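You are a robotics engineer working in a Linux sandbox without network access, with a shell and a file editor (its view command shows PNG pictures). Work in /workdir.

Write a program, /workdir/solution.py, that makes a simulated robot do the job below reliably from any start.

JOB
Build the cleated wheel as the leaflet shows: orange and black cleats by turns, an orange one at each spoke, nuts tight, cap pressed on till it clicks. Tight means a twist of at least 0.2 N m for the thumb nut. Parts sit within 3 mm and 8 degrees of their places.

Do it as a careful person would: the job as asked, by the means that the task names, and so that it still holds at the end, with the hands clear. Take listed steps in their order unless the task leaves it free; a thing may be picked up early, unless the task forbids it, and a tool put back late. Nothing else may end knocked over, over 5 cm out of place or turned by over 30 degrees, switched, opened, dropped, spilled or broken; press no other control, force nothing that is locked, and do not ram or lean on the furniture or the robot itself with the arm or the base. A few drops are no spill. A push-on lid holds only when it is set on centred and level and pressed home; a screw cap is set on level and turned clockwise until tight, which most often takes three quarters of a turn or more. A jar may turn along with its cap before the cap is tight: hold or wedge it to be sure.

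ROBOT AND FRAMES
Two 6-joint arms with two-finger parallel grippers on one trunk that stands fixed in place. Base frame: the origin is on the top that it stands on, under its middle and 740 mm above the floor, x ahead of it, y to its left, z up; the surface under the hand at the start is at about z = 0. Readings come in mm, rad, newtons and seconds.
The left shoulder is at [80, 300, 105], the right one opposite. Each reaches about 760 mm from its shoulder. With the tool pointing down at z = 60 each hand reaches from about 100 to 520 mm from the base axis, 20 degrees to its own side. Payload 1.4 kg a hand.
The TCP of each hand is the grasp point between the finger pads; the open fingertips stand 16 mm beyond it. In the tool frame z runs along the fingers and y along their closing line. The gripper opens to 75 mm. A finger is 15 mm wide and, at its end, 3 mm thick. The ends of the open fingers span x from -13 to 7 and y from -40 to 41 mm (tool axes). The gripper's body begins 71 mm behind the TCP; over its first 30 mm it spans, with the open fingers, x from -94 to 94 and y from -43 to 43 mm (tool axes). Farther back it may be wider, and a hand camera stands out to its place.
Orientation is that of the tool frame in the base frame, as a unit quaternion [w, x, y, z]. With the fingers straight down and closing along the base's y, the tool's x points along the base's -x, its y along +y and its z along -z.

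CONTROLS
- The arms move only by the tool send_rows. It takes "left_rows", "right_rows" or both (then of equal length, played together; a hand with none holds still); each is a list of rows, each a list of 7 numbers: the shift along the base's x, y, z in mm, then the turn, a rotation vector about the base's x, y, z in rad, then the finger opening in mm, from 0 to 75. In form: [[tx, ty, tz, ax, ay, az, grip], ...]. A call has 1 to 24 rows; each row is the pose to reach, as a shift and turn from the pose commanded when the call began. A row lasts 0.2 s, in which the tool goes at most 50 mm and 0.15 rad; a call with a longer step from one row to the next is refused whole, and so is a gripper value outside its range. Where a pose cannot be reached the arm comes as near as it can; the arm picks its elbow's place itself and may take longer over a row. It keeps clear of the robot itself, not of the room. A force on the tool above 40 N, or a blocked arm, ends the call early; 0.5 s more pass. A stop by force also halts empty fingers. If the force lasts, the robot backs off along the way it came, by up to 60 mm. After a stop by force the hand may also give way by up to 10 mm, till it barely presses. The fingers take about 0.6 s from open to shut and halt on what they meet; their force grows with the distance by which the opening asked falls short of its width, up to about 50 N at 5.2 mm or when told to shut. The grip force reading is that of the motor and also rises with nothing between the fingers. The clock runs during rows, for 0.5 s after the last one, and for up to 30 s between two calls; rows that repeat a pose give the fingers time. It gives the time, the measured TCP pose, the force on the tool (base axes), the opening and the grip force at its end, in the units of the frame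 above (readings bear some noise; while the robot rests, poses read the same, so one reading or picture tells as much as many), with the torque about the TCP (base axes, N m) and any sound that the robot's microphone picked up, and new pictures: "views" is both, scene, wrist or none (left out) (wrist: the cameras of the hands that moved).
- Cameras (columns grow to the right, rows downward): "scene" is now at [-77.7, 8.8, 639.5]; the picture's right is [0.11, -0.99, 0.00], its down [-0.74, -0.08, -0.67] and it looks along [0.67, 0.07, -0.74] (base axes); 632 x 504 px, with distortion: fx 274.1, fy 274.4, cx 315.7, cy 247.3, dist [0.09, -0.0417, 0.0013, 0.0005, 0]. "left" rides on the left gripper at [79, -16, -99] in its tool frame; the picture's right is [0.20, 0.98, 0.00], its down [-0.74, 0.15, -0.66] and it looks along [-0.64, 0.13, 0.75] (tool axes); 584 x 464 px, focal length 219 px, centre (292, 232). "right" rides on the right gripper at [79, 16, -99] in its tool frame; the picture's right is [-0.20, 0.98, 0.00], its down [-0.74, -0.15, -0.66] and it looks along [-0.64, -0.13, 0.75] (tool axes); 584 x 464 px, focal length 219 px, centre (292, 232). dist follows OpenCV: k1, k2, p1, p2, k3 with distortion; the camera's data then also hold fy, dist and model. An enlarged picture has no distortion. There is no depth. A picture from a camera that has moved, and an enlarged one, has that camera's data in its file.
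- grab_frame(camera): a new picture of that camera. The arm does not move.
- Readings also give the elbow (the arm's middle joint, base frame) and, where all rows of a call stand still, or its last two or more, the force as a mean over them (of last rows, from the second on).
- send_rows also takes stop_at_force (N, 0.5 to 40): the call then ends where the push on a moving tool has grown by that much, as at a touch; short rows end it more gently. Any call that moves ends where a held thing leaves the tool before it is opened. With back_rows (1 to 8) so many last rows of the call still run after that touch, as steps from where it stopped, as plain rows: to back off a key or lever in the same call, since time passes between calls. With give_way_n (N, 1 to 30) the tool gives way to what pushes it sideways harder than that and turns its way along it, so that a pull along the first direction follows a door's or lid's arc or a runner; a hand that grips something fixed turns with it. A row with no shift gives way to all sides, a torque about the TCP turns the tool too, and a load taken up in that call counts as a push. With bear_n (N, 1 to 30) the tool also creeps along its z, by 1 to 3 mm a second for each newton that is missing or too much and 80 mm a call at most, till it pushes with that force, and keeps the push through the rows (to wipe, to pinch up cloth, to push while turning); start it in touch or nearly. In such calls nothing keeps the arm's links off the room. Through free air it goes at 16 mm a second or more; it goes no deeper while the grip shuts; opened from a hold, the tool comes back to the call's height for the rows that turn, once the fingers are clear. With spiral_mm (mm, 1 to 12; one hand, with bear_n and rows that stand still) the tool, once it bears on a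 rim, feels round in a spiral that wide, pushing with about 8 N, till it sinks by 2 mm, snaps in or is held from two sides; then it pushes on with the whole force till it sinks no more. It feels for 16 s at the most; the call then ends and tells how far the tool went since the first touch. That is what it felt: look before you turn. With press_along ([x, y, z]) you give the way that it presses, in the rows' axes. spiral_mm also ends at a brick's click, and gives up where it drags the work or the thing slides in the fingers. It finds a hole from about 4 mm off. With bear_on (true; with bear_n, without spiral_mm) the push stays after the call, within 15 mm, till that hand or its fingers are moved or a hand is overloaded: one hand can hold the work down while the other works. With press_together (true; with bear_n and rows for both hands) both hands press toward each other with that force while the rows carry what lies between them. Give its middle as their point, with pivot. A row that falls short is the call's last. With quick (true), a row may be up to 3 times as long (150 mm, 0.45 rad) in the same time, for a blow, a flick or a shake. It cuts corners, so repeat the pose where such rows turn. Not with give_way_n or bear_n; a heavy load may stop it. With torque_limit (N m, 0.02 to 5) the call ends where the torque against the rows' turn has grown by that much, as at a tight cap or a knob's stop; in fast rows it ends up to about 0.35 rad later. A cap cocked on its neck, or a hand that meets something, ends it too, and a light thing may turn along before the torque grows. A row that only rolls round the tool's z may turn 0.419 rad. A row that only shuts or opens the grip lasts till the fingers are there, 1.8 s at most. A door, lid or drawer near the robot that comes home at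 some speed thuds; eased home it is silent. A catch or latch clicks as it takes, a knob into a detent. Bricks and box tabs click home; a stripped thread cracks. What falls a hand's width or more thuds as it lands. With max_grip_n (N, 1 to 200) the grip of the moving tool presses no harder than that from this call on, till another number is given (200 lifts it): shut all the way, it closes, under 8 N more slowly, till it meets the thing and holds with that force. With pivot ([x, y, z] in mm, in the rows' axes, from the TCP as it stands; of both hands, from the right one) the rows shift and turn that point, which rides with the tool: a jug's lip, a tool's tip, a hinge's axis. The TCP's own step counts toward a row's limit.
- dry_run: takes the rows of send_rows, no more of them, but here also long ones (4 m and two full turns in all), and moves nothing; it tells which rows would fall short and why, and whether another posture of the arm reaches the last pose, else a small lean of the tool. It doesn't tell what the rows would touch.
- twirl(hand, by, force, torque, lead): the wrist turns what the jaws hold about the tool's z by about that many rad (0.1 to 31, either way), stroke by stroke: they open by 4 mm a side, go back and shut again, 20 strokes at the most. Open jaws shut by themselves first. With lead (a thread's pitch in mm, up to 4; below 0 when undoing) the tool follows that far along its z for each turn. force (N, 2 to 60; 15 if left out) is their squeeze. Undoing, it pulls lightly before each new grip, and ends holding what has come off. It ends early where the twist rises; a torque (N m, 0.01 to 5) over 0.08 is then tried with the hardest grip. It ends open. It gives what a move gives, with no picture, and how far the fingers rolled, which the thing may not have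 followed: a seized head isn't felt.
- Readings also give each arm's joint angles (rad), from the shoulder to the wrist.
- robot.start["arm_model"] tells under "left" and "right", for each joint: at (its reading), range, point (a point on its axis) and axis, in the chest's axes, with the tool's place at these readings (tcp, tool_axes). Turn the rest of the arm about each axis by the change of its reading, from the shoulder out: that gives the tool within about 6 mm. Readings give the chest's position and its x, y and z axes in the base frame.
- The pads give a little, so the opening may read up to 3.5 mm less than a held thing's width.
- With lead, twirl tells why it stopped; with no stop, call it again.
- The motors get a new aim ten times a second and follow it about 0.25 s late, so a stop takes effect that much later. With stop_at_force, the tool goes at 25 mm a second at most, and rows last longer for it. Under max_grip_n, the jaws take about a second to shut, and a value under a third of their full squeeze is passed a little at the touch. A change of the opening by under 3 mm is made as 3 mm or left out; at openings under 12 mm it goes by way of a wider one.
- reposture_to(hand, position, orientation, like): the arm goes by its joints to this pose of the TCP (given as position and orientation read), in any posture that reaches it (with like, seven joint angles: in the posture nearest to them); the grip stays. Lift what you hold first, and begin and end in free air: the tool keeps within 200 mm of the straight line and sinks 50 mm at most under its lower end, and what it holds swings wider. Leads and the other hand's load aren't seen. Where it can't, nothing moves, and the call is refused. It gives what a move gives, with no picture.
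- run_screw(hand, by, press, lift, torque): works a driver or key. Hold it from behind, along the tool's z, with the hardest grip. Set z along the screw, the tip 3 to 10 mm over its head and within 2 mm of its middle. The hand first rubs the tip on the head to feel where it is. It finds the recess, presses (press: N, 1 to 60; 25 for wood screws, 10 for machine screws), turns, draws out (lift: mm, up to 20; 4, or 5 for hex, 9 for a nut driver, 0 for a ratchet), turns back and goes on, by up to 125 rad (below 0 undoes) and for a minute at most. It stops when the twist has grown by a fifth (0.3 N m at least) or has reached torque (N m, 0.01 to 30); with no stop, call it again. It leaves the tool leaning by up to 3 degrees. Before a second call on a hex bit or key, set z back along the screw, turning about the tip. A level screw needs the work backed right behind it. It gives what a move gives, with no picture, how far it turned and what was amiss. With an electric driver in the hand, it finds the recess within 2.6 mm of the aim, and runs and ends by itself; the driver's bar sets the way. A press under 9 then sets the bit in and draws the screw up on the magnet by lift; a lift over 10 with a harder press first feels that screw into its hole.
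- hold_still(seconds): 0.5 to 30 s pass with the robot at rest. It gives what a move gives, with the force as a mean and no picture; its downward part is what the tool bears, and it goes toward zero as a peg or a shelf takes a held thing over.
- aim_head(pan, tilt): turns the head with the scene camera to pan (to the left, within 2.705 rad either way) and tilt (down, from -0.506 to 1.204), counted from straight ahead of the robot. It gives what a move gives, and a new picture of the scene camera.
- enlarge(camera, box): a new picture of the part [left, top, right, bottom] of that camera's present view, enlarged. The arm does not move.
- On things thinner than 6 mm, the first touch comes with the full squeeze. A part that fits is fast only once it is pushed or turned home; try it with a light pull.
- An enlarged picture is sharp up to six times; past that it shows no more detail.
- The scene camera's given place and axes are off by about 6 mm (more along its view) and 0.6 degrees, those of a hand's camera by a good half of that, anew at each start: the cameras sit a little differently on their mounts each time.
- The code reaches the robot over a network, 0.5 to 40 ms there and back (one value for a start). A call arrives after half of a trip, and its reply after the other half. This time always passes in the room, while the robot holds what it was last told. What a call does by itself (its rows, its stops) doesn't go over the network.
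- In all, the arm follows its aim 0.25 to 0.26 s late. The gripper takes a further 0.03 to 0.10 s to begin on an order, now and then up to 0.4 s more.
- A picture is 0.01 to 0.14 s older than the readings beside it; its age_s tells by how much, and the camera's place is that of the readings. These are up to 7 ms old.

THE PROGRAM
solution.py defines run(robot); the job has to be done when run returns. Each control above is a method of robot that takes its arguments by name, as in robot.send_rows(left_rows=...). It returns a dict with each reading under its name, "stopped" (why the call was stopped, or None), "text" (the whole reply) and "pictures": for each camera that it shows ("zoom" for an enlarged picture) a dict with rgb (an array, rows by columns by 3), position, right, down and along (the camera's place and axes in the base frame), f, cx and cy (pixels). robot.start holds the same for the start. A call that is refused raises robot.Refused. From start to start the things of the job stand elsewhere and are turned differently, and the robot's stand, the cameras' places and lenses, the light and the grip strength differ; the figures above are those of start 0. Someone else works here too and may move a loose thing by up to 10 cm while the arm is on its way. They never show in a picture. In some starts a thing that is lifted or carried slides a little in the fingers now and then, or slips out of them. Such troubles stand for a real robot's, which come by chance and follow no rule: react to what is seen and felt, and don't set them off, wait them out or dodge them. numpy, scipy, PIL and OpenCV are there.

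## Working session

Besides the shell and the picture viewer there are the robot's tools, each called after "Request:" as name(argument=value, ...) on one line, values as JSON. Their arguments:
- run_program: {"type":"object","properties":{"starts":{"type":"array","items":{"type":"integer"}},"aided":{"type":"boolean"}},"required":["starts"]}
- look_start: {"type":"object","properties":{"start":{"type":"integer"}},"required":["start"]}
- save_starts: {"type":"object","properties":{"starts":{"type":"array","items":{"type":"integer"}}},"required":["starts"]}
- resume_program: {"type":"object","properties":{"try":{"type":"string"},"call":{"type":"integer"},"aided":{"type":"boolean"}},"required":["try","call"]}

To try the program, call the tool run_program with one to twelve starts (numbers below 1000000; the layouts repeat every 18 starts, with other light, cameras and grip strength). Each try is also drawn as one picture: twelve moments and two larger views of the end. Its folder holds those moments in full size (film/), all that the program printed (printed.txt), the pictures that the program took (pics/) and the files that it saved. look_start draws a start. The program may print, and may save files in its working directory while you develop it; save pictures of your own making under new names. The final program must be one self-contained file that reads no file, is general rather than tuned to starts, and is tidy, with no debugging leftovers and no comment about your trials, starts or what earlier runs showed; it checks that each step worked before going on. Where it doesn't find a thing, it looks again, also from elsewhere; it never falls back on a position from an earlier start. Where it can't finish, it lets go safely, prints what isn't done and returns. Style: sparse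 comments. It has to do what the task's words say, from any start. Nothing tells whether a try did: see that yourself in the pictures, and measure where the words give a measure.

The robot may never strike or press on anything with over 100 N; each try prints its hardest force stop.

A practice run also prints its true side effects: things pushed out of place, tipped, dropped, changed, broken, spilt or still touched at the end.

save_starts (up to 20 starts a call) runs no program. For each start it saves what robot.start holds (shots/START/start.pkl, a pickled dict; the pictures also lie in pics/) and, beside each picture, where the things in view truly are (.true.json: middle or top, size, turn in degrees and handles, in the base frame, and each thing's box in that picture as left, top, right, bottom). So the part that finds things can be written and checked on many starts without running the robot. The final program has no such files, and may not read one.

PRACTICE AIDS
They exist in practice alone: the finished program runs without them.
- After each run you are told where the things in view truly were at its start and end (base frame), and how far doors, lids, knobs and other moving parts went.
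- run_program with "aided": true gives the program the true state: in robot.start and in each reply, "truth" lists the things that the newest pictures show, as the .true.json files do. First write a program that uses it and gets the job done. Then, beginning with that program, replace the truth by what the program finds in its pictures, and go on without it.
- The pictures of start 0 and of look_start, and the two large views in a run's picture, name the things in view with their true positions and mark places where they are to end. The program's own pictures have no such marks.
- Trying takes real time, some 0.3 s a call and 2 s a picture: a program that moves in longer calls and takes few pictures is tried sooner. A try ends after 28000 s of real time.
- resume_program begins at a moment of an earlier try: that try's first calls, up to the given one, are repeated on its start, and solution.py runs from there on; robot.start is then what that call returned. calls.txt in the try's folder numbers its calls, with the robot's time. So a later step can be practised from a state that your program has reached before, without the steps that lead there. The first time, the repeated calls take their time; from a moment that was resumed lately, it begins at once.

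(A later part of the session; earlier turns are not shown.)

```bash
cd /workdir && cat p/8_job.py
```

```text
# ---------------------------------------------------------------- the job

NUDGED = np.array([8, 8, 0, 0, 0, 0.1])
SLIPPED = np.array([2.5, 2.5, 3, 0.07, 0.07, 0.1])
RAISED = np.array([0, 0, 10, 0, 0, 0])
GRIPPED = [0.7, 0.7, 0.4, 0.012, 0.012, 0.03]
SEATED = [0.4, 0.4, 0.3, 0.003, 0.003, 0.01]
FINGER_ROOM = 14
REGRIP_COST = 2.0
FLEX = 0.45  # mm by which the readings overstate the travel, per newton
TIGHT = 0.24  # N m, with the wrist's own friction


class Seat:
    """Where a part belongs on its holder.

    over, entry and release are heights above that place: to come in at, to first meet the holder at, to let go at.
    """

    def __init__(self, holder, T, over, entry, release=0.0, push_fit=False):
        self.holder, self.local = holder, T
        self.over, self.entry, self.release, self.push_fit = over, entry, release, push_fit

    def at(self, x=None):
        return self.holder.at(x) @ self.local


class Planner(Workspace):
    """Chooses arms and grips, and places on the table to change them at."""

    def effort(self, arm, part, tools, widths, heights, least_room=0.05, graze=0):
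        """The cost of tool poses at a part, each also raised by the heights; infinite where they won't do."""
        tilt = np.arccos(np.clip(-tools[..., 2, 2], -1, 1))
        cost, solids = np.full(tilt.shape, np.inf), self.solids(part)
        downward = np.argwhere(tilt < 1.1)
        q, room = arm.solve(up(heights)[:, None] @ tools[tuple(downward.T)])
        room = room.min(0)
        reachable = np.flatnonzero(room > least_room)
        for first in range(0, len(reachable), 500):
            n = reachable[first:first + 500]
            i = tuple(downward[n].T)
            fingers, hand = self.clearance(arm, q[0, n], widths[i[-1]] + FINGER_ROOM, solids)
            strain = 0.06 / room[n] + 1 / np.maximum(fingers, 0.5) + 6 / np.maximum(hand, 3) + tilt[i] * (0.5 + 2 * tilt[i])
            own = np.min([self.clearance(arm, postures[n], 75, arm.guarded()) for postures in q], (0, 1))
            across = np.maximum(norm(tools[i][:, :3, 3] - arm.base, axis=1) - 400, 0) * (tools[i][:, 0, 3] < arm.base[0] + 20)
            strain += np.maximum(10 - own, 0) ** 2 / 60 + across / 30 + arm.dread(q[0, n])
            cost[i] = np.where((fingers > -graze) & (hand > 4), strain + (fingers < 0) * (5 - 2 * fingers), np.inf)
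        return cost

    def strain(self, arm, part, holds, poses, heights, **limits):
        """The cost per pose of the part, symmetry and hold."""
        tools = np.reshape(poses, (-1, 1, 1, 4, 4)) @ part.shape.symmetry[:, None] @ holds.poses
        return self.effort(arm, part, tools, holds.widths, heights, **limits)

    def picking(self, part, poses, graze=0):
        """The cost per arm, pose, symmetry and grip. The open fingers may brush things by graze."""
        return np.array([self.strain(arm, part, part.shape.grips, poses, [0, 15], graze=graze) for arm in self.arms])

    def seating(self, arm, part, holds, seat, **limits):
        low_camera = 20 * np.maximum(-(part.shape.symmetry[:, None] @ holds.poses)[..., 2, 0] - 0.72, 0)
        return self.strain(arm, part, holds, seat.at(), [seat.release, seat.over], **limits)[0] + low_camera

    def finishing(self, part, seat):
        """The cost per arm and grip of going straight to the seat."""
        grips = part.shape.grips
        return np.array([self.seating(arm, part, grips, seat).min(0) + grips.costs for arm in self.arms])

    def rests(self, part):
        """Poses for the part on free places of the table, handy for either arm or for both."""
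        points = GRID[::6, ::6].reshape(-1, 3)
        edge = (self.table_half - abs(apply(inv(self.table), points)[:, :2])).min(1)
        gap = np.minimum(distances(points + Z, self.solids(part, -1000), 130), edge)
        far = np.array([abs(norm((points - arm.base)[:, :2], axis=1) - 300) for arm in self.arms])
        chosen = []
        for cost in [far.max(0)] * 3 + [far[0], far[1]] * 3:
            cost = np.where(gap > part.shape.reach + 15, cost - 2 * gap, np.inf)
            if np.isfinite(cost).any():
                chosen.append(shift(points[cost.argmin()]) @ turn(Z, angles(12))[:, None] @ np.array(part.shape.rests))
                gap[norm(points - points[cost.argmin()], axis=1) < 70] = 0
        return np.reshape(chosen, (-1, 4, 4))

    def outlook(self, part, seat, rests):
        """The cost of finishing by way of the rests: per arm and grip when held, and per rest."""
        at_rest = self.picking(part, rests).min(2)
        held = direct = self.finishing(part, seat)
        for _ in range(4):
            resting = (at_rest + held[:, None]).min((0, 2)) + REGRIP_COST
            held = np.minimum(direct, (at_rest + resting[:, None]).min(1, initial=np.inf) + part.shape.grips.costs)
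        return held, resting

    def outward(self, T):
        return unit((T[:3, 3] - self.nearest_arm(T[:3, 3]).base) * (1, 1, 0))

    def ways_in(self, arm, part, T, opening):
        """Clear ways to a tool pose as a far and a near offset: from above, or from the side to get under the wheel."""
        side = unit(np.cross(Z, T[:3, 1]))
        above = [(50 * Z + k * self.outward(T), 20 * Z) for k in (0, 20, 40)]
        for way in above + [(50 * Z + k * side, 10 * Z + k * side) for k in both_ways(25, 45)]:
            q = np.array([arm.reach(shift(offset) @ T) for offset in dense([*way, 0 * Z], 3)])
            gaps = np.minimum(*self.clearance(arm, q, opening, self.solids(part)))
            if gaps.min() > min(gaps[-1], 3) - 1.5:
                yield way

    def admitted(self, part, holds, cost, onward=()):
        """The cheapest arm, hold, width and way in that the robot's own guard admits, with the onward shifts."""
        for a, s, k in sorted(np.argwhere(np.isfinite(cost)), key=lambda i: cost[tuple(i)])[:300]:
            arm, hold = self.arms[a], part.shape.symmetry[s] @ holds.poses[k]
            T = part.at() @ hold
            for way in self.ways_in(arm, part, T, holds.widths[k] + FINGER_ROOM):
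                self.make_room(arm, [arm.reach(T)])
                if not arm.may_take(T):
                    break
                if all(arm.may_take(shift(offset) @ T) for offset in (*way, *onward)):
                    self.note('PLAN', part.shape.name, cost[a, s, k].round(2), arm.name, k, np.degrees(np.arccos(-0.999999 * hold[2, 2])).round(), np.round(way).ravel())
                    return arm, hold, holds.widths[k], way
        raise Trouble(f'no way to get at the {part.shape.name}')

    def choose_grip(self, part, seat):
        picking = self.picking(part, part.at(), 5)[:, 0]
        direct = picking + self.finishing(part, seat)[:, None]
        with contextlib.suppress(Trouble):
            return self.admitted(part, part.shape.grips, np.where(direct < picking.min() + REGRIP_COST + 1, direct, np.inf))
        return self.admitted(part, part.shape.grips, picking + self.outlook(part, seat, self.rests(part))[0][:, None])

    @staticmethod
    def behind(part, yaw):
        """Holds that put the shut fingers, or one of the open ones, close behind a part. Their flat sides cost least."""
        holds, sides = Holds(), []
        for side, pad, askew in itertools.product((0, 1, -1), (5, 11, 15), angles(12)):
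            holds.add(part.middle(), 75 * abs(side), [yaw + askew], range(-60, 61, 12), pad, cost=3 * abs(np.sin(askew)))
            sides += [side] * (len(holds.poses) - len(sides))
        back = shift(np.outer(np.arange(12, part.shape.reach + 25, 3), -turn(Z, yaw)[:3, 1]))
        poses = inv(part.at()) @ back[:, None] @ holds.poses @ shift(np.outer(sides, 39 * Y))
        gaps = distances(apply(poses, finger_balls(holds.widths)), part.shape.solids) - np.tile(FINGER_BALLS[:, 3], 2)
        clear = gaps.min(2) > 4
        holds.poses = poses[clear.argmax(0), range(len(sides))]
        holds.widths -= FINGER_ROOM
        holds.costs[~clear.any(0)] = np.inf
        return holds

    def choose_shove(self, part):
        """A shift that frees a part, and a hold to push it with."""
        body, options = apply(part.at(), part.shape.body), []
        for yaw in angles(24):
            path = np.outer(np.arange(0, 121, 10), turn(Z, yaw)[:3, 1])
            gaps = distances(body + path[:, None], self.solids(part, -1000)).min(1)
            ends = [n for n in (4, 6, 12) if gaps[:n + 1].min() > min(gaps[0], 0) - 4]
            if not ends:
                continue
            holds = self.behind(part, yaw)
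            tools = shift(path[:ends[-1] + 1:2, None]) @ part.at() @ holds.poses
            efforts = np.array([self.effort(arm, part, tools, holds.widths, [0, 15], graze=3) for arm in self.arms])
            for n in ends:
                cost = efforts[:, :n // 2 + 1].max(1, keepdims=True) + holds.costs + abs(n - 6) - gaps[n] / 15
                cost += np.maximum(min(gaps[0], 5) - gaps[:n + 1], 0).sum()
                cost += min(self.picking(part, shift(path[n - 1]) @ part.at()).min(), 30)
                options.append((cost, holds, path[2:n + 1:2]))
        for cost, holds, path in sorted(options, key=lambda option: option[0].min()):
            with contextlib.suppress(Trouble):
                return path[-1], *self.admitted(part, holds, np.where(cost < cost.min() + 4, cost, np.inf), path)
        raise Trouble(f'no way to get at the {part.shape.name}')

    def choose_place(self, arm, part, seat, regrip):
        """Where the held part goes next: a pose on the table, or None for its seat."""
        hold = Holds([inv(arm.holding())])
        hold.widths += arm.reading('opening') - 4
        cost, place = self.seating(arm, part, hold, seat, least_room=0.02), None
        if regrip or np.isinf(cost.min()):
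            rests = self.rests(part)
            cost = self.strain(arm, part, hold, rests, [3, 15])[..., 0] + self.outlook(part, seat, rests)[1][:, None]
            if not np.isfinite(cost).any():
                raise Trouble(f'no place to set the {part.shape.name} down')
            cost, place = cost[cheapest(cost)[0]], rests[cheapest(cost)[0]]
        part.attach(arm, np.zeros(6), inv(part.shape.symmetry[cost.argmin()]))
        return place

    def choose_pair(self, parts, seats):
        """Matches like parts to their seats and gives the next pair.

        Fallen parts and hard seats come early, parts that are hard to get at late.
        """
        picking = np.array([self.picking(part, part.at()).min((1, 2)) for part in parts])
        finishing = np.array([self.finishing(parts[0], seat) for seat in seats])
        cost = np.minimum((picking[:, None] + finishing).min((2, 3)), 10)
        haste = [part.lost * (200 if norm(part.middle() - self.stand.middle()) < 120 else 20) for part in parts]
        haste -= 2 * np.minimum(picking.min((1, 2)), 50)
        i, k = max(zip(*linear_sum_assignment(cost)), key=lambda pair: cost[pair] % 10 + haste[pair[0]])
        return parts[i], seats[k]


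class Job(Planner):
    def approach(self, arm, T, opening):
        arm.opening = opening
        self.go(arm, arm.reach(T))

    def close_in(self, arm, part, hold, near):
        """Brings the fingers to a part, looking at it on the way."""
        for offset in (near, 0 * Z):
            if not self.look(arm.eye, part, part.in_own_axes(NUDGED)) and not (part.lost and len(arm.mishaps) > 2):
                part.lose()
                raise Trouble(f'the {part.shape.name} is not where it was')
            T = shift(offset) @ part.at() @ hold
            arm.glide(T)
            if (arm.at() - T)[2, 3] > 8:
                part.lose()
                raise Trouble(f'something is in the way to the {part.shape.name}')

    def pick(self, part, arm, grip, width, way):
        rooms = FINGER_ROOM - np.array([0, 3, 6])
        gaps = self.clearance(arm, np.tile(arm.reach(part.at() @ grip), (3, 1)), width + rooms, self.solids(part, -100))[0]
        self.approach(arm, shift(way[0]) @ part.at() @ grip, width + rooms[np.minimum(gaps, 2).argmax()])
        if part.parent is self.rack:
            self.look(arm.eye, self.rack, NUDGED)
        self.close_in(arm, part, grip, way[1])
        self.look(arm.eye, part)
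        arm.creep(part.at() @ grip, 10 * Z, 1.5)
        arm.grip(0)
        self.note('PICK', width, gaps, arm.reading('opening'))
        if abs(arm.reading('opening') - width + 1.2) > 3.5:
            part.lose()
            raise Trouble(f'missed the {part.shape.name}')
        part.attach(arm, GRIPPED)
        part.local = shift(-Y * (part.local @ grip)[1, 3]) @ part.local
        arm.held = part
        self.draw_out(arm, part)
        self.lift(arm, 1.2 * way[0] - way[1] * (1, 1, 0))
        self.look(arm.eye, part, SLIPPED)

    def draw_out(self, arm, part):
        """Brings the fingers, and a fallen part in them, out from under the wheel."""
        P = arm.balls(arm.joints(), arm.reading('opening'))[0]
        P = np.vstack([P, apply(part.at(), part.shape.corners)] if arm.held else [P]) - self.stand.at()[:3, 3]
        under = WHEEL_RADIUS + 4 - norm(P[P[:, 2] < DISC_TOP, :2], axis=1).min(initial=np.inf)
        if under > 0 and P[:, 2].min() < 20 and part.lost:
            arm.glide(shift(under * unit((arm.at() - self.stand.at())[:3, 3] * (1, 1, 0)) + 2 * Z) @ arm.at(), 30)

    def lift(self, arm, by):
        """Raises the hand, veering off the arm's foot as far as the robot's own guard asks for."""
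        outward = self.outward(arm.at())
        for veer in (0, 20 * outward, 45 * outward, 45 * X, 90 * outward):
            goal = shift(by + veer) @ arm.at()
            if "robot's body" not in arm.rehearse([arm.reach(goal)]):
                break
        arm.glide(goal)

    def shove(self, part, by, arm, hold, width, way):
        self.note('SHOVE', by, width, (part.at() @ hold)[:3].round(2).tolist())
        self.approach(arm, shift(way[0]) @ part.at() @ hold, width + FINGER_ROOM)
        self.close_in(arm, part, hold, way[1])
        part.put(shift(by) @ part.at(), np.zeros(6))
        part.lose()
        arm.glide(part.at() @ hold, 30, push=0)

    def let_go(self, arm, T, sigma, holder=None):
        arm.grip(arm.reading('opening') + 11)
        arm.held.put(T, sigma, holder)
        arm.held = None
        arm.glide(up(50) @ arm.at())
        self.belief.fade(arm.slack, 0, SLACK)

    def set_down(self, arm, part, T):
        self.note('SETDOWN', T[:3].round(2).tolist())
        self.go(arm, arm.reach(up(50) @ T @ inv(arm.holding())))
        self.look(arm.eye, part, SLIPPED)
        arm.carry(up(10) @ T)
        self.look(arm.eye, part, SLIPPED)
        arm.carry(up(-3) @ T, 20, push=0)
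        self.let_go(arm, T, np.zeros(6))
        part.lay(T, RESTING)

    def look_at_wheel(self, eye):
        view = self.frame(eye, self.stand, 0)
        for part in (self.stand, self.drum, self.plate):
            if part.seat or part is self.stand:
                self.measure(view, eye, part)

    def miss(self, arm, part, seat, both_eyes=True):
        """Looks how far the held part is from its seat."""
        part.blur([0.15, 0.15, 0.15, 0.003, 0.003, 0.005])
        self.look_at_wheel(arm.eye)
        if not self.look(arm.eye, part, SLIPPED):
            self.look(arm.eye, part, 2.5 * SLIPPED)
        if both_eyes and self.in_sight(self.head.first, self.head, apply(part.at(), part.shape.body), part).mean() > 0.3:
            self.look(self.head, part)
        miss = untwist(part.seen_from(seat)())
        self.note('miss', miss * (1, 1, 1, 1000, 1000, 1000))
        return miss

    def align(self, arm, part, seat, goal, tolerance):
        for n in range(4):
            miss = self.miss(arm, part, seat, n == 0) - np.r_[goal, 0, 0, 0]
            if abs(miss[2]) < 3.5 and norm(miss[:2]) < (1.5 + 0.2 * n) * tolerance:
                return
            if norm(miss[:3]) > 4 or norm(miss[3:]) > 0.02 or norm(miss[:2]) > 1.5:
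                arm.carry(seat.at() @ shift(goal), 40)
            arm.creep(seat.at() @ shift(goal) @ inv(arm.holding()), arm.holding()[:3, 3], tolerance)

    def sink(self, arm, seat, contact, most, wiggle=True):
        """Pushes a part down its seat, harder whenever nothing gives, then wiggling it to and fro.

        contact is the part's pose in the tool.
        """
        def height():
            return (inv(seat.at()) @ arm.at() @ contact)[2, 3]

        force, twists = 0, [0] + [0.2, -0.2, 0.3, -0.3, 0.3, -0.3, 0] * wiggle
        while twists and not arm.snapped and height() > -3 - FLEX * (force + 5):
            before = height()
            goal = seat.at() @ up(before - 6) @ turn(Z, twists[0]) @ inv(contact)
            if not twists[0] or arm.solve(goal)[1] > 0.02 and arm.may_take(goal):
                arm.glide(goal, 20, push=force)
            self.note('SINK', force, height().round(1), arm.reading('contact_force'), len(twists))
            if before - height() < 3:
                if max(arm.reading('contact_force')[2], force - 3) < most:
                    force += 3
                elif not twists.pop(0):
                    force -= 6
        arm.relax()

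    def skirt(self, arm, goal):
        """Leads the tool round the open drum on its way to a pose at the far side."""
        here, there = (np.array([arm.at(), goal])[:, :2, 3] - self.drum.at()[:2, 3]) @ (1, 1j)
        swing = np.angle(here / there)
        via = shift((*polar(125, np.angle(there) + swing / 2) - (there.real, there.imag), 0)) @ goal
        q, room = arm.solve(via[None])
        if abs(swing) > 1.5 and room > 0.05 and min(self.clearance(arm, q, 40, self.solids() + arm.guarded())) > MARGIN:
            with contextlib.suppress(NoWay):
                self.go(arm, q[0])

    def insert(self, arm, part, seat):
        over = seat.at() @ up(seat.over + 10) @ inv(arm.holding())
        if part in self.cleats:
            self.skirt(arm, over)
        self.go(arm, arm.reach(over))
        self.align(arm, part, seat, seat.over * Z, 3)
        caught = max(seat.entry - 12, (seat.entry + seat.release) / 2)
        for attempt in range(8):
            offset = level([polar(0.6 * np.sqrt(max(attempt - 1, 0)), 2.4 * attempt)], 0)[0]
            arm.carry(seat.at() @ shift(offset + (seat.entry + 5) * Z), 40)
            self.belief.fade(arm.slack, attempt == 0, SLACK)
            self.align(arm, part, seat, offset + (seat.entry + 4.5) * Z, 0.5)
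            arm.carry(seat.at() @ shift(offset + (seat.entry - 12) * Z), 20, push=0)
            self.note('PECK', untwist(part.seen_from(seat)()) * (1, 1, 1, 1000, 1000, 1000))
            felt = part.seen_from(seat)()[:3, 3]
            if seat.push_fit and norm(felt[:2]) < 2.2:
                self.sink(arm, seat, arm.holding(), 18)
            elif seat.release + 2 < felt[2] < seat.entry - 6.5:
                arm.carry(seat.at() @ up(seat.release - 4), 30, push=0)
            self.belief.blur(arm.slack, [1.5, 1.5, 2.5, 0.012, 0.012, 0.012])
            miss = self.miss(arm, part, seat)
            if arm.snapped or miss[2] < caught or seat.push_fit and norm(miss[:2]) < 1 and miss[2] < seat.entry - 1:
                break
            if abs(miss[2] - seat.entry) < 3 + 2 * attempt:
                # It stands on the rim, which tells its height and so its depth in the picture.
                on_rim = up(seat.entry - 0.2 - miss[2]) @ twist(miss)
                self.belief.update(part.seen_from(seat), on_rim, covariance([1e3, 1e3, 0.3, 10, 10, 10]))
                self.note('RIM', untwist(part.seen_from(seat)()) * (1, 1, 1, 1000, 1000, 1000))
        else:
            raise Misfit(f'the {part.shape.name} does not go in')
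        part.seat = seat
        self.let_go(arm, seat.local @ up(seat.release * (part.shape is NUT)), SEATED, seat.holder)

    def height(self, part):
        """Looks how high a part stands on its seat."""
        arm = min(self.arms, key=lambda arm: norm(arm.at()[:3, 3] - part.middle()))
        for roll in (None, 0):
            if roll is None or self.face(arm, part.middle(), 200, roll):
                self.look_at_wheel(arm.eye)
                part.blur(RAISED / 5)
                if sum(self.look(eye, part, RAISED) for eye in (arm.eye, self.head)) > 0.45:
                    self.note('SEATED', untwist(part.seen_from(part.seat)()) * (1, 1, 1, 1000, 1000, 1000))
                    return part.seen_from(part.seat)()[2, 3]
        part.lose()
        raise Trouble(f'the {part.shape.name} is not in its place')

    def stroke(self, arm, nut):
        """The postures on the nut along the longest clockwise stroke."""
        T = nut.at() @ turn(Z, -angles(72))
        q, room = arm.solve(T @ NUT.grips.poses[0] @ inv(twist(self.belief.x[arm.slack])))
        fingers, hand = self.clearance(arm, q, 38, self.solids(nut))
        good = (room > 0.025) & (fingers > 1) & (hand > 10)
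        lengths = [np.roll(good, -first).argmin() for first in range(72)]
        return np.roll(q, -np.argmax(lengths), 0)[:max(lengths)]

    def tighten(self, nut):
        """Runs a nut down with a light grip, then turns it with the full grip till the twist shows that it is tight."""
        arm = max(self.arms, key=lambda arm: len(self.stroke(arm, nut)) - norm(nut.middle() - arm.base) / 100)
        q = self.stroke(arm, nut)
        if len(q) < 10:
            raise Trouble('no room to turn a thumb nut')
        grip = inv(nut.at()) @ arm.chain(q[len(q) // 2])[-1]
        self.approach(arm, up(30) @ nut.at() @ grip, 38)
        self.look_at_wheel(arm.eye)
        arm.glide(nut.at() @ grip)
        down = False
        for _ in range(6 + 500 // len(q)):
            q = self.stroke(arm, nut)
            arm.follow(q[abs(q[:, 5] - arm.joints()[5]).argmin()::-1], rate=1.6)
            arm.grip(0, 200 if down else 30)
            twists = []
            for posture in q[1:9 * down]:
                arm.follow([posture], push=0)
                twists.append(arm.reading('moment')[2])
            self.note('TWISTS', np.array(twists), arm.reading('grip_force'))
            if down and np.mean(twists[-5:]) > TIGHT:
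                arm.grip(38)
                arm.glide(up(50) @ arm.at())
                return
            arm.follow(q[8 * down:], push=0, rate=1.6)
            down = arm.reading('moment')[2] > 0.11
            self.note('STROKE', len(q), arm.reading('moment'), nut.seen_from(nut.seat)()[2, 3].round(1))
            nut.local = nut.local @ up(-np.clip(nut.seen_from(nut.seat)()[2, 3], 0, (len(q) - 1) / 72))
            arm.grip(36)
        raise Trouble('a thumb nut does not get tight')

    def press(self, part):
        """Presses a part down its seat with the fingertips."""
        pushes = part.shape.pushes
        cost = np.array([self.strain(arm, part, pushes, part.at(), [5, 10])[0] + pushes.costs for arm in self.arms])
        arm, push, width, _ = self.admitted(part, pushes, cost)
        self.approach(arm, up(25) @ part.at() @ push, width)
        self.look_at_wheel(arm.eye)
        arm.glide(up(6) @ part.at() @ push, 40)
        arm.creep(up(6) @ part.at() @ push, TIP * Z, 0.7)
        stuck = part is self.cap or part is self.bearing and bool(part.seen_from(part.seat)()[2, 3] > 1)
        if stuck:
            arm.mishaps.append(arm.joints())  # so that a further press comes from another side
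        self.sink(arm, part.seat, inv(push), 27 if part.seat.push_fit else 7, stuck)
        arm.glide(up(40) @ arm.at())
        arm.grip(50)

    def settle(self, part):
        """Checks a part that was let go on its seat, and brings it home."""
        if part.shape is NUT:
            self.height(part)
            self.tighten(part)
        for presses in range(4):
            if presses:
                self.press(part)
            fast = {CAP: any(arm.snapped for arm in self.arms), BEARING: presses}.get(part.shape, True)
            if self.height(part) < (3 if presses else 2) and fast:
                return
        raise Trouble(f'the {part.shape.name} does not go home')

    def back_off(self, part, seat):
        """Gets the hands clear after a trouble. A part that has left the fingers over its seat may have dropped in."""
        for arm in self.arms:
            arm.mishaps.append(arm.joints())
            if arm.held:
                arm.grip(0)
            if arm.held and arm.reading('opening') < 3:
                arm.held = None
                self.check_seat(part, seat, seat.over + 15) or part.lose()
            if distances(arm.at()[:3, 3], self.solids()) < 65:
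                if not arm.held:
                    arm.grip(arm.reading('opening') + 10)
                self.draw_out(arm, part)
                self.lift(arm, 50 * Z)
                self.belief.fade(arm.slack, 0, SLACK)

    @staticmethod
    def check_seat(part, seat, height):
        """Takes a part that is in line with its seat, below a height, to be on it."""
        T = part.seen_from(seat)() @ part.shape.symmetry
        miss = untwist(T)
        if ((norm(miss[:, :2], axis=1) < 4) & (abs(miss[:, 2]) < height) & (norm(miss[:, 3:], axis=1) < 0.2)).any():
            part.put(seat.local, SEATED, seat.holder)
            part.seat = seat
        return part.seat

    def fetch(self, part, seat):
        """Picks a part up. One that cannot be gripped, or that was missed again and again, is shoved elsewhere first."""
        part.tries, plan = part.tries + 1, None
        if part.tries % 5:
            with contextlib.suppress(Trouble):
                plan = self.choose_grip(part, seat)
        if not plan:
            self.shove(part, *self.choose_shove(part))
            raise Trouble(f'the {part.shape.name} cannot be gripped where it lies')
        self.pick(part, *plan)
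        part.tries = 0

    def bring(self, part, seat, regrip):
        for _ in range(5):
            if part.seat:
                return self.settle(part)
            if part.parent not in self.arms:
                self.fetch(part, seat)
                regrip = False
            place = self.choose_place(part.parent, part, seat, regrip)
            if place is None:
                self.insert(part.parent, part, seat)
            else:
                self.set_down(part.parent, part, place)
        raise Trouble(f'no grip brings the {part.shape.name} to its place')

    def install(self, parts, seats):
        """Puts one of the like parts on one of the seats, and gives these two."""
        for arm in self.arms:
            arm.mishaps.clear()
        (part, seat), reason = self.choose_pair(parts, seats), None
        for attempt in range(14):
            try:
                if attempt:
                    self.back_off(part, seat)
                if not part.found:
                    self.search([part])
                    self.check_seat(part, seat, seat.entry - 5)
                    for knocked in self.parts:
                        if not knocked.found and not knocked.done:
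                            self.locate(knocked, knocked.middle(), 90)
                if attempt and not part.seat and part.parent not in self.arms:
                    part, seat = self.choose_pair(parts, seats)
                self.bring(part, seat, attempt > 1 or isinstance(reason, Misfit))
                return part, seat
            except self.troubles as trouble:
                self.note('TROUBLE', trouble)
                reason = trouble
        self.put_aside(part, seat)
        raise reason

    def put_aside(self, part, seat):
        for _ in range(3):
            with contextlib.suppress(*self.troubles):
                self.back_off(part, seat)
                if part.parent in self.arms:
                    self.set_down(part.parent, part, self.choose_place(part.parent, part, seat, True))
                return

    def steps(self):
        slots = [Seat(self.drum, turn(Z, angle) @ shift(66 * X), 54, 46, 24) for angle in angles(12)]
        return [([self.drum], [Seat(self.stand, up(34), 92, 66.5)]),
                (self.cleats[:6], slots[1::2]),
                (self.cleats[6:], slots[::2]),
                ([self.plate], [Seat(self.stand, up(80), 46, 20.5)]),
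                (self.nuts, [Seat(self.stand, shift((*stud, 84)), 30, 16.5, 6) for stud in STUDS]),
                ([self.bearing], [Seat(self.stand, up(84), 46, 36, push_fit=True)]),
                ([self.cap], [Seat(self.stand, up(110), 20, 9.5, push_fit=True)])]

    def build(self):
        self.survey()
        self.note('CK', self)
        for parts, seats in self.steps():
            while seats:
                part, seat = self.install([part for part in parts if not part.done], seats)
                seats.remove(seat)
                part.done = True
                self.note('CK', self)

    def note(self, *words):
        pass


def run(robot):
    job = Job(robot)
    try:
        job.build()
        print('The wheel is built.')
    except job.troubles as trouble:
        left_over = [part.shape.name for parts, _ in job.steps() for part in parts if not part.done]
        print(f'Gave up: {trouble}. Not done:', ', '.join(left_over))
    for _ in range(3):
        with contextlib.suppress(*job.troubles):
            return job.park_both()
```

```bash
cd /workdir && cat p/7_paths.py p/5_arm.py
```

```text
# ---------------------------------------------------------------- getting about

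MARGIN = 25.0
GUARD = 20.0  # the robot keeps its arms about this far apart
RESTING = [2.5, 2.5, 0.7, 0.04, 0.04, 0.08]
LOCATED = [1, 1, 1, 0.03, 0.03, 0.04]


class Workspace(Scene):
    """Moves the arms without touching anything."""

    def solids(self, skip=None, floor=-2.0):
        solids = placed(self.known(skip)) + [(up(floor - 1000), (9000, 9000, 1000, 0))]
        robot = inv(self.table)[:3, 3]
        for way in (X, -X, Y, -Y):
            edge = abs(way[:2]) @ self.table_half
            if edge - robot @ way > 300:
                solids.append((self.table @ shift(way * (edge + 2000)), (2000, 2000, 2000, 0)))
        return solids

    def obstacles(self, arm):
        """What a travelling arm keeps off: the solids, the other arm and the layer in which unseen things may lie."""
        other = self.other(arm)
        centres, radii = other.balls(other.joints(), other.opening)
        own = arm.guarded() + [(other.at() @ shift((-44, 0, -45)), (50, 50, 70, GUARD))]
        own += [(shift(centre), (0, 0, r, r + GUARD)) for centre, r in zip(centres, radii) if r > 20]
        return self.solids(floor=30 if self.stand.found else SPINDLE_TOP) + own

    def other(self, arm):
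        return self.arms[arm is self.arms[0]]

    def nearest_arm(self, point):
        return min(self.arms, key=lambda arm: norm(point - arm.base))

    @staticmethod
    def clearance(arm, q, opening, solids, load=np.zeros((0, 3))):
        """How far the fingers with their load, and the rest of the arm, are from the nearest solid, per posture."""
        centres, radii = arm.balls(q, opening)
        upper_arm, fingers = centres[:, -4:], len(load) + 2 * len(FINGER_BALLS)
        centres = np.concatenate([apply(arm.chain(q)[-1], load), centres[:, :-4]], 1)
        gaps = norm(centres[:, :, None] - upper_arm[:, None], axis=3).min(2) - 45
        gaps[:, -4:] = np.inf
        gaps = np.minimum(gaps, distances(centres, solids, 85)) - np.r_[np.zeros(len(load)), radii[:-4]]
        return gaps[:, :fingers].min(1), gaps[:, fingers:].min(1)

    def travel(self, arm, goal):
        start, solids = arm.joints(), self.obstacles(arm)
        load = apply(arm.holding(), arm.held.shape.corners) if arm.held else np.zeros((0, 3))
        opening = max(arm.opening, arm.reading('opening'))

        def drawn_back(q, rise, pull, aside=0):
            T = arm.chain(q)[-1]
            inward = unit((arm.base - T[:3, 3]) * (1, 1, 0))
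            with contextlib.suppress(Trouble):
                return arm.reach(shift(rise * Z + pull * inward + aside * np.cross(Z, inward)) @ T)
            return q

        def batches():
            yield 1, [[]]
            ends = [(drawn_back(start, *way), drawn_back(goal, *way)) for way in lattice((0, 30, 70, 120), (0, 70, 150))]
            yield 1, [vias for a, b in ends for vias in ([a], [b], [a, b])]
            for tolerance in (10, 20, 1000):
                ways = RANDOM.uniform((-20, -100, -60), (250, 250, 60), (50, 2, 3))
                yield tolerance, [[drawn_back(start, *a), drawn_back(goal, *b)] for a, b in ways]

        def judge(vias):
            q = dense([start, *vias, goal], 24)
            gap = np.minimum(*self.clearance(arm, q, opening, solids, load))
            far = np.r_[0, np.cumsum(norm(np.diff(q, axis=0) * (300, 300, 300, 150, 150, 80), axis=1))]
            need = np.minimum(MARGIN, np.minimum(gap[0] + 0.2 * far, gap[-1] + 0.2 * (far[-1] - far)) - 3)
            lack = np.maximum(need - gap, 0).max() if gap.min() > min(gap[0], gap[-1], 8) - 4 else np.inf
            return far[-1] + 100 * lack, lack, vias

        routes = []
        for tolerance, batch in batches():
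            routes = sorted([*routes, *map(judge, batch)], key=lambda route: (route[1] > tolerance, route[0]))
            for _ in range(min(6, sum(lack <= tolerance for _, lack, _ in routes))):
                way = [*routes.pop(0)[2], goal]
                if 'fall short' not in arm.rehearse(way):
                    return arm.follow(way)
        arm.mishaps.append(goal)
        raise NoWay(f'no clear way for the {arm.name} arm')

    def park(self, arm, azimuth=0.0, coming=()):
        """Folds the arm up over its base, facing near the azimuth (outward is positive), clear of the other's postures."""
        other = self.other(arm)
        aside, lean = lattice(np.arange(-1.2, 2.3 - azimuth, 0.2), (0, -0.4, 0.5)).T
        q = np.array([(-azimuth - a, b - 0.35, 1.45 - b, 1.45, np.pi / 2, 0) for a, b in zip(aside, lean)])
        gap = np.minimum(*self.clearance(arm, q, 75, self.obstacles(arm)))
        merit = np.minimum(gap, MARGIN + 3) - abs(aside) - abs(lean)
        for posture in (other.joints(), *coming):
            apart = norm(arm.balls(q, 75)[0][:, :, None] - other.balls(posture, 75)[0], axis=3).min(2)
            merit += 0.05 * np.minimum(apart, 150).sum(1) + 0.3 * np.minimum(apart.min(1), 150)
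        if norm(q[merit.argmax()] - arm.joints()) > 0.25:
            self.travel(arm, q[merit.argmax()])

    def make_room(self, arm, postures=()):
        with contextlib.suppress(Trouble):
            self.park(self.other(arm), 0.3, postures)

    def go(self, arm, goal):
        self.make_room(arm, [goal])
        self.travel(arm, goal)

    def park_both(self, azimuth=0.0):
        for arm in sorted(self.arms, key=lambda arm: arm.at()[2, 3]):
            self.park(arm, azimuth)

    def face(self, arm, point, distance, roll=0.0, slant=(0, 0)):
        """Brings the hand's camera to where it sees a point beyond the fingertips, its sight slanting outward and aside."""
        self.make_room(arm)
        outward = unit((point - arm.base) * (1, 1, 0))
        aside = np.cross(Z, outward)
        leans = np.arange(-0.6, 1.3, 0.2), np.arange(-0.75, 0.8, 0.25)
        lean, side, yaw, factor, squint = lattice(*leans, angles(18), (1, 1.3, 1.7), (0, 0.47, -0.47)).T
        R = (turn(aside, -lean) @ turn(outward, side) @ turn(Z, yaw) @ turn(Y, np.pi))[:, :3, :3]
        ahead = R @ ((-0.34, 0, 0.94) if any(slant) else (-0.23, 0, 0.97))
        rays = (ahead.T * np.cos(squint) + R[..., 1].T * np.sin(squint)).T * (distance * factor)[:, None]
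        q, room = arm.solve(pose(R, point - rays - R @ arm.eye.local[:3, 3]))
        askew = norm(unit(rays) - unit(slant @ np.array([outward, aside]) - Z), axis=1)
        cost = abs(q[:, 5] - roll) + (8 if any(slant) else 2) * askew + 2 * factor + abs(side) + 8 * abs(squint)
        order = np.flatnonzero(room > 0.05)
        if len(order):
            sight = distances(point - rays[order, None] * np.linspace(0.12, 1, 30)[:, None], self.solids(self.stand))
            cost[order] += 3 * (sight.min(1) < 0)
            order = order[np.minimum(*self.clearance(arm, q[order], 75, self.obstacles(arm))) > MARGIN]
        for goal in q[order[np.argsort(cost[order])[:30:10]]]:
            with contextlib.suppress(Trouble):
                arm.opening = 75.0
                self.travel(arm, goal)
                return True
        return False

    def calibrate(self, arm):
        """Learns the arm's errors from views of the stand."""
        for roll in (0, 1.3, -1.3):
            if self.face(arm, self.stand.middle(), 250, roll) and self.look(arm.eye, self.stand):
                self.look(arm.eye, self.stand)
        self.park(arm)

    def shoot(self, eye, point, radius):
        view = eye.zoom(point, radius)
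        self.measure(view, eye, self.stand)
        self.measure(view, eye, self.rack, NUDGED)
        balls = [ball for arm in self.arms for ball in zip(*arm.balls(arm.joints(), arm.reading('opening')))]
        return Shot(view, eye.at(), [(shift(at), (0, 0, r, r)) for at, r in balls if norm(at - eye.at()[:3, 3]) > 80])

    def scan(self, point, radius):
        """Pictures of a place from the head and from all round. Parts that they do not show in place count as lost."""
        arm, shots = self.nearest_arm(point), [self.shoot(self.head, point, radius)]
        for slant in ((0, 0.65), (0.7, 0), (0, -0.65), (-0.3, 0)):
            if self.face(arm, point, 145 + radius, 0, slant):
                shots.append(self.shoot(arm.eye, point, radius))
        for shot in shots:
            shot.furnish(self.known())
        for part in self.parts:
            if part.found and not part.seat and not part.shape.big and norm(part.middle() - point) < radius + 15:
                seen = sum(shot.sees(apply(part.at(), part.shape.body))[2].sum() for shot in shots)
                if seen > 60 and fit_all(part.shape, part.at(), shots)[0] < 0.28:
                    self.note('KNOCKED', part.shape.name, part.middle().round())
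                    part.lose()
        return shots

    def locate(self, part, point, radius):
        """Finds the pose of a part that lies anyhow within a radius of a point."""
        shots, hints = [], []
        for least in (0.15, 0.25):
            shots += self.scan(point, radius)
            for shot in shots:
                shot.furnish(self.known())
            merit, support, T = Hull(part.shape, shots, self.known(), point, radius).best(hints)
            self.note('HULL', part.shape, shots, point, radius, merit, support, T)
            if merit < least:
                return
            point, radius, hints = apply(T, part.shape.middle)[0], part.shape.reach + 25, [T]
        if support > 0.42:
            part.put(inv(self.stand.at()) @ T, LOCATED, self.stand)
            part.found = True

    def find_fallen(self, part, eye, view, tried, farthest):
        shape, camera = BEARING if part.shape is BLACK else part.shape, eye.at()
        colour = shape.colours[0][0]
        pattern = [(colour, 10, np.vstack([circle(shape.reach * share) for share in (0.15, 0.9 if shape.big else 0.4)])),
                   ('not ' + colour, 10, circle(shape.reach + 14))]
        points = []
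        for T in spots(view, camera, pattern, [0], self.open_view(view, eye, lookalikes(shape) + [ORANGE, NUT, CAP]), 2):
            ray = np.linspace(T[:3, 3] + 10 * Z, camera[:3, 3], 150)[:100]
            points.append(ray[self.in_sight(view, eye, ray).argmax()])
        for point in points:
            likely = point[2] < 140 and norm(point - part.middle()) < farthest
            if likely and not part.found and sum(norm(point - other) < 25 for other in tried) < 2:
                tried.append(point)
                self.locate(part, point, part.shape.reach + 35)

    def search(self, parts):
        """Looks for parts with the head, round where they were lost, and then wherever the table has been seen least."""
        within = (abs(apply(inv(self.table), GRID)[..., :2]) < self.table_half - 40).all(2)
        likely = np.exp(-norm(GRID - (parts[0] if parts[0].lost else self.stand).middle(), axis=2) / 400)
        unseen = likely * within * (np.min([norm(GRID - arm.base, axis=2) for arm in self.arms], 0) < 550)
        behind, beside, _ = np.moveaxis(apply(inv(self.leaflet.at()), GRID), -1, 0)
        unseen[(behind > 0) & (abs(beside) < 220) & self.leaflet.found] = 0
        unseen[distances(GRID + Z, self.solids(floor=-100)) < 5] = 0
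        tried = []
        for azimuth, haunts in [(0, parts[:1]), (1.0, [self.rack, self.stand])] + [(None, [])] * 16:
            if all(part.found for part in parts):
                return
            eyes = [self.head]
            if azimuth is None:
                point = GRID[cheapest(-cv2.GaussianBlur(unseen, (0, 0), 8) * (unseen > 0))]
                unseen[norm(GRID - point, axis=2) < 80] *= 0.3
                arm = self.nearest_arm(point)
                eyes = [arm.eye, self.head] * (self.face(arm, point, 280) or self.face(arm, point, 170))
            else:
                self.park_both(azimuth)
            for eye in eyes:
                view = eye.whole()
                unseen *= 1 - 0.7 * overhead(view, eye.at(), self.open_view(view, eye, SHAPES), 10)
                for part in parts:
                    if not part.found and (part.shape.big or not part.lost):
                        self.find(part, eye, view)
                    if not part.found and part.lost:
                        self.find_fallen(part, eye, view, tried, 350 if haunts and part.shape is BLACK else np.inf)
            for haunt in haunts:
                if parts[0].lost and not parts[0].found:
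                    self.locate(parts[0], np.r_[haunt.middle()[:2], 20], 115)
        if not all(part.found for part in parts):
            raise Trouble('cannot find the ' + ', '.join(part.shape.name for part in parts if not part.found))

    def survey(self):
        for part in (self.leaflet, *self.nuts):
            self.find(part, self.head, self.head.first)
        self.park_both()
        self.find(self.leaflet, self.head, self.head.whole())
        self.search([self.leaflet, self.stand, self.drum])
        for arm in self.arms:
            self.calibrate(arm)
        self.search(self.parts[3:10])
# ---------------------------------------------------------------- the arms

LOW = np.array([-2.583, -1.536, 0.035, -1.536, 0.035, -2.059])
HIGH = np.array([3.019, 2.059, 3.054, 1.536, 3.107, 2.059])
STIFFNESS = np.array([80, 80, 80, 10, 10, 10]) * 1000.0
FRICTION = np.array([6.5, 9, 8.5, 6, 7, 6]) / 1000
BACKLASH = 0.002
BEND = np.array([0, 7, 5, 7, 3, 0]) / 1000  # by which a level link hangs lower than its joint reads
SLACK = [0.6] * 3 + [0.0025] * 3
TCP_FROM_WRIST = np.array([44, 0, 166.3])
FINGER_BALLS = np.array([(3.5, 1.5, 13.5, 2.5), (-3.5, 1.5, 13.5, 2.5), (3, 2.5, 2, 3), (-6, 2.5, 2, 3), (-15, 2.5, 2, 3),
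                         (1, 4, -14, 4.5), (-13, 4, -14, 4.5), (-27, 4, -14, 4.5), (-2, 8, -33, 8), (-22, 8, -33, 8),
                         (-41, 8, -33, 8), (-6, 12, -55, 13), (-28, 12, -55, 13), (-50, 12, -55, 13)])
HAND_BALLS = np.vstack([lattice((-78, -45, -12), (-27, 0, 27), [-87], [17]), lattice([-83], (-33, -11, 11, 33), [-62], [10]),
                        [(-44, 0, -125, 38), (-44, 0, -170, 38), (20, 0, -125, 14), (45, 0, -118, 14), (84, 0, -106, 30)]])
WRIST_BALLS = np.array([(74, 0, 70, 40), (30, 0, 30, 36)])
FOREARM_BALLS = np.array([(245, 0, 60, 50), *lattice((196, 147, 98), [0], [55], [42]), (45, 0, 40, 52), (0, 0, 0, 52)])
UPPER_ARM_BALLS = lattice([0], [0], (211, 158, 106, 53), [42])
SHOULDER_RADIUS = 66
GUARDED = [(shift((60, y, z)), size) for y in (-300, 300) for z, size in ((0, (38, 110, 60, 0)), (105, (0, 0, 15, 75)))]
GUARDED += [(turn(Y, -0.38), (48, 31, 500, 0)), (up(0), (0, 0, 46, 72))]


def finger_balls(opening):
    finger = FINGER_BALLS[:, :3] + np.multiply.outer(opening, Y / 2)[..., None, :]
    return np.concatenate([finger, finger * (1, -1, 1)], -2)


class Arm:
    """An arm with soft joints. Its angles and poses are the true ones, as far as the belief knows them."""

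    def __init__(self, robot, belief, name):
        self.robot, self.belief, self.name = robot, belief, name
        self.sign = 1 if name == 'right' else -1
        self.base = np.array([60, -300 * self.sign, 105])
        self.mount = Frame(belief, shift(self.base) @ turn(Y, -0.015), [15, 15, 15, 0.005, 0.008, 0.012])
        self.offsets, self.bends = belief.add([0, 0.012, 0.01, 0.045, 0.035, 0.06]), belief.add(0.6 * BEND)
        self.slack = belief.add(SLACK)
        self.reply, self.q, self.play, self.snapped = {}, None, 0.0, False
        self.read(robot.start)
        self.aim = self.as_read(self.q)
        self.sag, self.opening, self.held, self.mishaps = np.zeros(6), 75.0, None, []
        self.eye = Eye(robot, belief, name, [3.5] * 3 + [0.005] * 3, self)
        belief.update(self.at, self.aim, covariance([2, 2, 2, 1, 1, 1]))

    def chain(self, q, mount=None):
        """The frames of the six joints, each turning about its own axis in axes(), and of the tool."""
        steps = [(0, 0, 0), (20, 0, 0), (0, 0, 264), (245, 0, 60), (74, 0, 0), (0, 0, 0)]
        turns = np.moveaxis(q - np.array([0, 0, 1, 0, 1, 0]) * np.pi / 2, -1, 0)
        links = [shift(step) @ turn(axis, angle) for step, axis, angle in zip(steps, self.axes(), turns)]
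        links[0] = (self.mount.at() if mount is None else mount) @ links[0]
        return list(itertools.accumulate(links + [turn(Y, np.pi / 2) @ shift(TCP_FROM_WRIST)], np.matmul))

    def as_read(self, q):
        return self.chain(q, shift(self.base))[-1]

    def axes(self):
        return [Z * self.sign, Y, Y, Y, -Z * self.sign, X * self.sign]

    def solve(self, T, mount=None):
        """The joint angles for tool poses and the room left to the joints' ends, below zero where out of reach."""
        T = inv(self.mount.at() if mount is None else mount) @ T
        x, y, z = np.moveaxis(T[..., :3, 3] - T[..., :3, :3] @ TCP_FROM_WRIST, -1, 0)
        azimuth = np.arctan2(y, x)
        M = turn(Z, -azimuth) @ T @ turn(Y, -np.pi / 2)
        pitch = np.arctan2(-M[..., 2, 0], M[..., 0, 0])
        yaw, roll = np.arcsin(np.clip(M[..., 1, 0], -1, 1)), np.arctan2(-M[..., 1, 2], M[..., 1, 1])
        r, h = np.hypot(x, y) - 20 - 74 * np.cos(pitch), z + 74 * np.sin(pitch)
        upper, fore, span = 264, np.hypot(245, 60), np.clip(np.hypot(r, h), 20, 516)
        shoulder = np.arctan2(r, h) - np.arccos((upper ** 2 + span ** 2 - fore ** 2) / (2 * upper * span))
        bend = np.arccos((span ** 2 - upper ** 2 - fore ** 2) / (2 * upper * fore))
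        elbow = bend + np.arctan2(60, 245)
        q = np.stack([azimuth * self.sign, shoulder, elbow, pitch - shoulder - elbow + np.pi / 2,
                      np.pi / 2 - yaw * self.sign, roll * self.sign], -1)
        as_read = q - self.error(q, self.belief.x)
        return q, np.minimum(np.minimum(as_read - LOW, HIGH - as_read).min(-1), bend - 0.3)

    def reach(self, T):
        """The joint angles for a tool pose, leaned or else shifted outward by as little as the joints' ends allow."""
        outward = unit((T[:3, 3] - self.base) * (1, 1, 0))
        for shifts in ([0], np.arange(5, 150, 10)):
            out, lean = lattice(shifts, np.arange(0, 1.2, 0.03)).T
            R = rot(np.outer(lean, np.cross(outward, Z))) @ T[:3, :3]
            q, room = self.solve(pose(R, T[:3, 3] + np.outer(out, outward)))
            if room.max() > 0.012:
                return q[np.argmax(room > 0.012)]
        raise Trouble(f'the {self.name} arm cannot reach')

    def dread(self, q):
        """How near the postures are to those at which something went wrong."""
        return sum((np.exp(-6 * ((q - bad) ** 2).sum(-1)) for bad in self.mishaps), np.zeros(len(q)))

    def error(self, q, x):
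        """By how much the true joint angles exceed their readings."""
        lever = np.concatenate([0 * q[..., :1], np.sin(np.cumsum(q[..., 1:4], -1)), np.cos(q[..., 4:])], -1)
        return x[..., self.offsets] + (BEND + x[..., self.bends]) * lever

    def joints(self, x=None):
        return self.q + self.error(self.q, self.belief.x if x is None else x) - np.eye(6)[0] * self.play * BACKLASH

    def at(self, x=None):
        x = self.belief.x if x is None else x
        return self.chain(self.joints(x), self.mount.at(x))[-1] @ twist(x[..., self.slack])

    def balls(self, q, opening):
        """Centres and radii of balls that cover the fingers, the hand, the wrist, the forearm and, last, the upper arm."""
        frames = self.chain(q)
        centres = [apply(frames[-1], P) for P in (finger_balls(opening), HAND_BALLS[:, :3])]
        links = [WRIST_BALLS, FOREARM_BALLS, UPPER_ARM_BALLS]
        centres += [apply(frame, balls[:, :3]) for frame, balls in zip(frames[3:0:-1], links)]
        return np.concatenate(centres, -2), np.vstack([FINGER_BALLS, FINGER_BALLS, HAND_BALLS, *links])[:, 3]

    def guarded(self):
        """The solids that the robot keeps the hand out of, counting it as wide open."""
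        return [(self.mount.at() @ shift(-self.base) @ T, size) for T, size in GUARDED]

    def fingers(self):
        gap = self.reading('opening') / 2
        return [pose(np.array([X, Z, side * Y]).T, side * gap * Y) for side in (1, -1)]

    def reading(self, name):
        return np.array(self.reply[f'{self.name}_{name}'], float)

    def read(self, reply):
        self.reply.update({key: value for key, value in reply.items() if key != 'pictures'})
        self.snapped |= 'snap' in reply['text']
        rounded = self.as_read(np.delete(self.reading('joint angles'), 2))
        q = self.solve(pose(rounded[:3, :3], self.reading('position')), shift(self.base))[0]
        if self.q is not None:
            self.play = np.clip(self.play + (q - self.q)[0] / BACKLASH, -1, 1)
            self.belief.fade(self.slack, 0.985 * np.exp(-norm(q - self.q)), SLACK)
        self.q = q

    def rows(self, poses):
        turns = rotvec(poses[:, :3, :3] @ self.aim[:3, :3].T)
        for last, this in zip(turns, turns[1:]):
            if norm(this - last) > np.pi:
                this -= 2 * np.pi * unit(this)
        return {f'{self.name}_rows': np.c_[(poses - self.aim)[:, :3, 3], turns, [self.opening] * len(poses)].tolist()}

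    def send(self, poses, **options):
        path = [self.aim]
        for T in poses:
            last = path[-1]
            step, swing = (T - last)[:3, 3], rotvec(T[:3, :3] @ last[:3, :3].T)
            pieces = int(max(norm(step) / 48, norm(swing) / (0.4 if options.get('quick') else 0.125))) + 1
            path += [pose(rot(swing * k) @ last[:3, :3], last[:3, 3] + step * k) for k in np.arange(1, pieces + 1) / pieces]
        for first in range(1, len(path), 20):
            part = np.array(path[first:first + 20])
            reply = self.robot.send_rows(**self.rows(part), **options)
            self.read(reply)
            self.aim = part[-1]
            why = reply['stopped'] or ', '.join(words for words in ('out of reach', 'leant on something') if words in reply['text'])
            if why:
                self.resume()
                raise Trouble(f'the {self.name} arm stopped: {why}')

    def yielding(self, q, force, moment=(0, 0, 0)):
        """How far the joints give under a force and moment on the TCP."""
        frames = self.chain(q)
        return np.array([(F[:3, :3] @ axis) @ (np.cross((frames[-1] - F)[:3, 3], force) + 1000 * np.array(moment))
                         for F, axis in zip(frames, self.axes())]) / STIFFNESS

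    def droop(self, q, push=0):
        return self.sag + self.yielding(q, Z * ((self.held.shape.weight if self.held else 0) - push))

    def resume(self):
        """After a stop the robot has changed the commanded pose; this makes it a known one again."""
        self.aim = self.as_read(self.q - self.yielding(self.q, self.reading('contact_force'), self.reading('moment')))
        for rise in (0, 20, 50):
            q = self.reach(up(rise) @ self.at())
            aim = self.as_read(q - self.error(q, self.belief.x) + self.sag)
            quaternion = np.roll(Rotation.from_matrix(aim[:3, :3]).as_quat(), 1)
            with contextlib.suppress(self.robot.Refused):
                self.read(self.robot.reposture_to(hand=self.name, position=aim[:3, 3].tolist(), orientation=quaternion.tolist(),
                                                  like=self.reading('joint angles').tolist()))
                self.aim = aim
                return

    def commands(self, waypoints, speed=200, push=0, rate=0.55):
        """The poses to ask for on a way through joint waypoints, leading each joint by its friction."""
        start = self.joints()
        q = dense([start, *waypoints], 12)
        T = self.chain(q)[-1]
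        steps = untwist(inv(T[:-1]) @ T[1:])
        rows = np.r_[0, np.cumsum(5 * np.maximum(norm(steps[:, :3], axis=1) / speed, norm(steps[:, 3:], axis=1) / rate) + 1e-9)]
        n = np.arange(int(rows[-1]) + 3)
        pace = np.cumsum(np.minimum(np.minimum(n, n[::-1]) + 1, 3))
        q = np.array([np.interp(pace / pace[-1] * rows[-1], rows, joint) for joint in q.T]).T
        way = np.clip(np.diff(q, axis=0, prepend=[start]) / 1e-4, -1, 1)
        return self.as_read(np.clip(q - self.error(q, self.belief.x) + self.droop(q[-1], push) + FRICTION * way, LOW, HIGH))

    def rehearse(self, waypoints):
        """What the robot has to say against a way."""
        poses = self.commands(waypoints)
        try:
            return self.robot.dry_run(**self.rows(poses[np.linspace(0, len(poses) - 1, 24).astype(int)]))['text']
        except self.robot.Refused:
            return 'would fall short'

    def may_take(self, T):
        return 'no clear posture' not in self.rehearse([self.reach(T)])

    def follow(self, waypoints, speed=200, push=None, rate=0.55):
        """Moves through joint waypoints. push is a downward force, where the tool is in touch."""
        self.send(self.commands(waypoints, speed, push or 0, rate), quick=rate > 0.6)
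        if push is None:
            self.sag = np.clip(self.sag + 0.12 * np.clip(waypoints[-1] - self.joints(), -0.02, 0.02), -0.06, 0.06)

    def glide(self, T, speed=80, push=None):
        """Moves the tool to a pose in a straight line."""
        here = self.at()
        way = untwist(inv(here) @ T)
        shares = np.linspace(0, 1, int(norm(way[:3]) / 10) + 2)[1:]
        unslack = inv(twist(self.belief.x[self.slack]))
        self.follow([self.reach(here @ twist(share * way) @ unslack) for share in shares], speed, push)

    def creep(self, T, point, tolerance):
        """Edges the tool toward a pose till a point of it is within the tolerance sideways.

        Every command lands a little off, so each joint is led up to its breakaway in small steps.
        """
        unslack = inv(twist(self.belief.x[self.slack]))
        lead = np.zeros(6)
        for _ in range(12):
            here = self.at()
            gap = (apply(T, point) - apply(here, point))[0]
            if norm(gap[:2]) < tolerance and abs(gap[2]) < 2.5:
                break
            step = self.solve(shift(gap * (1, 1, abs(gap[2]) > 2)) @ here @ unslack)[0] - self.joints()
            way = np.sign(step) * (abs(step) > tolerance / 600)
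            lead = np.where(lead * way > 0, lead + 0.15 * way * np.maximum(abs(lead), 1), 0.45 * way)
            self.send([self.as_read(self.q + self.droop(self.q) + 0.6 * step + lead * FRICTION)])

    def relax(self):
        way = untwist(inv(self.aim) @ self.as_read(self.q + self.sag))
        self.send(self.aim @ twist(np.outer(np.linspace(0.2, 1, 5), way)))

    def holding(self):
        return self.held.seen_from(self)()

    def carry(self, T, speed=80, push=None):
        self.glide(T @ inv(self.holding()), speed, push)

    def grip(self, opening, force=200):
        self.opening = float(np.clip(opening, 0, 75))
        self.send([self.aim] * 3, max_grip_n=force)
```

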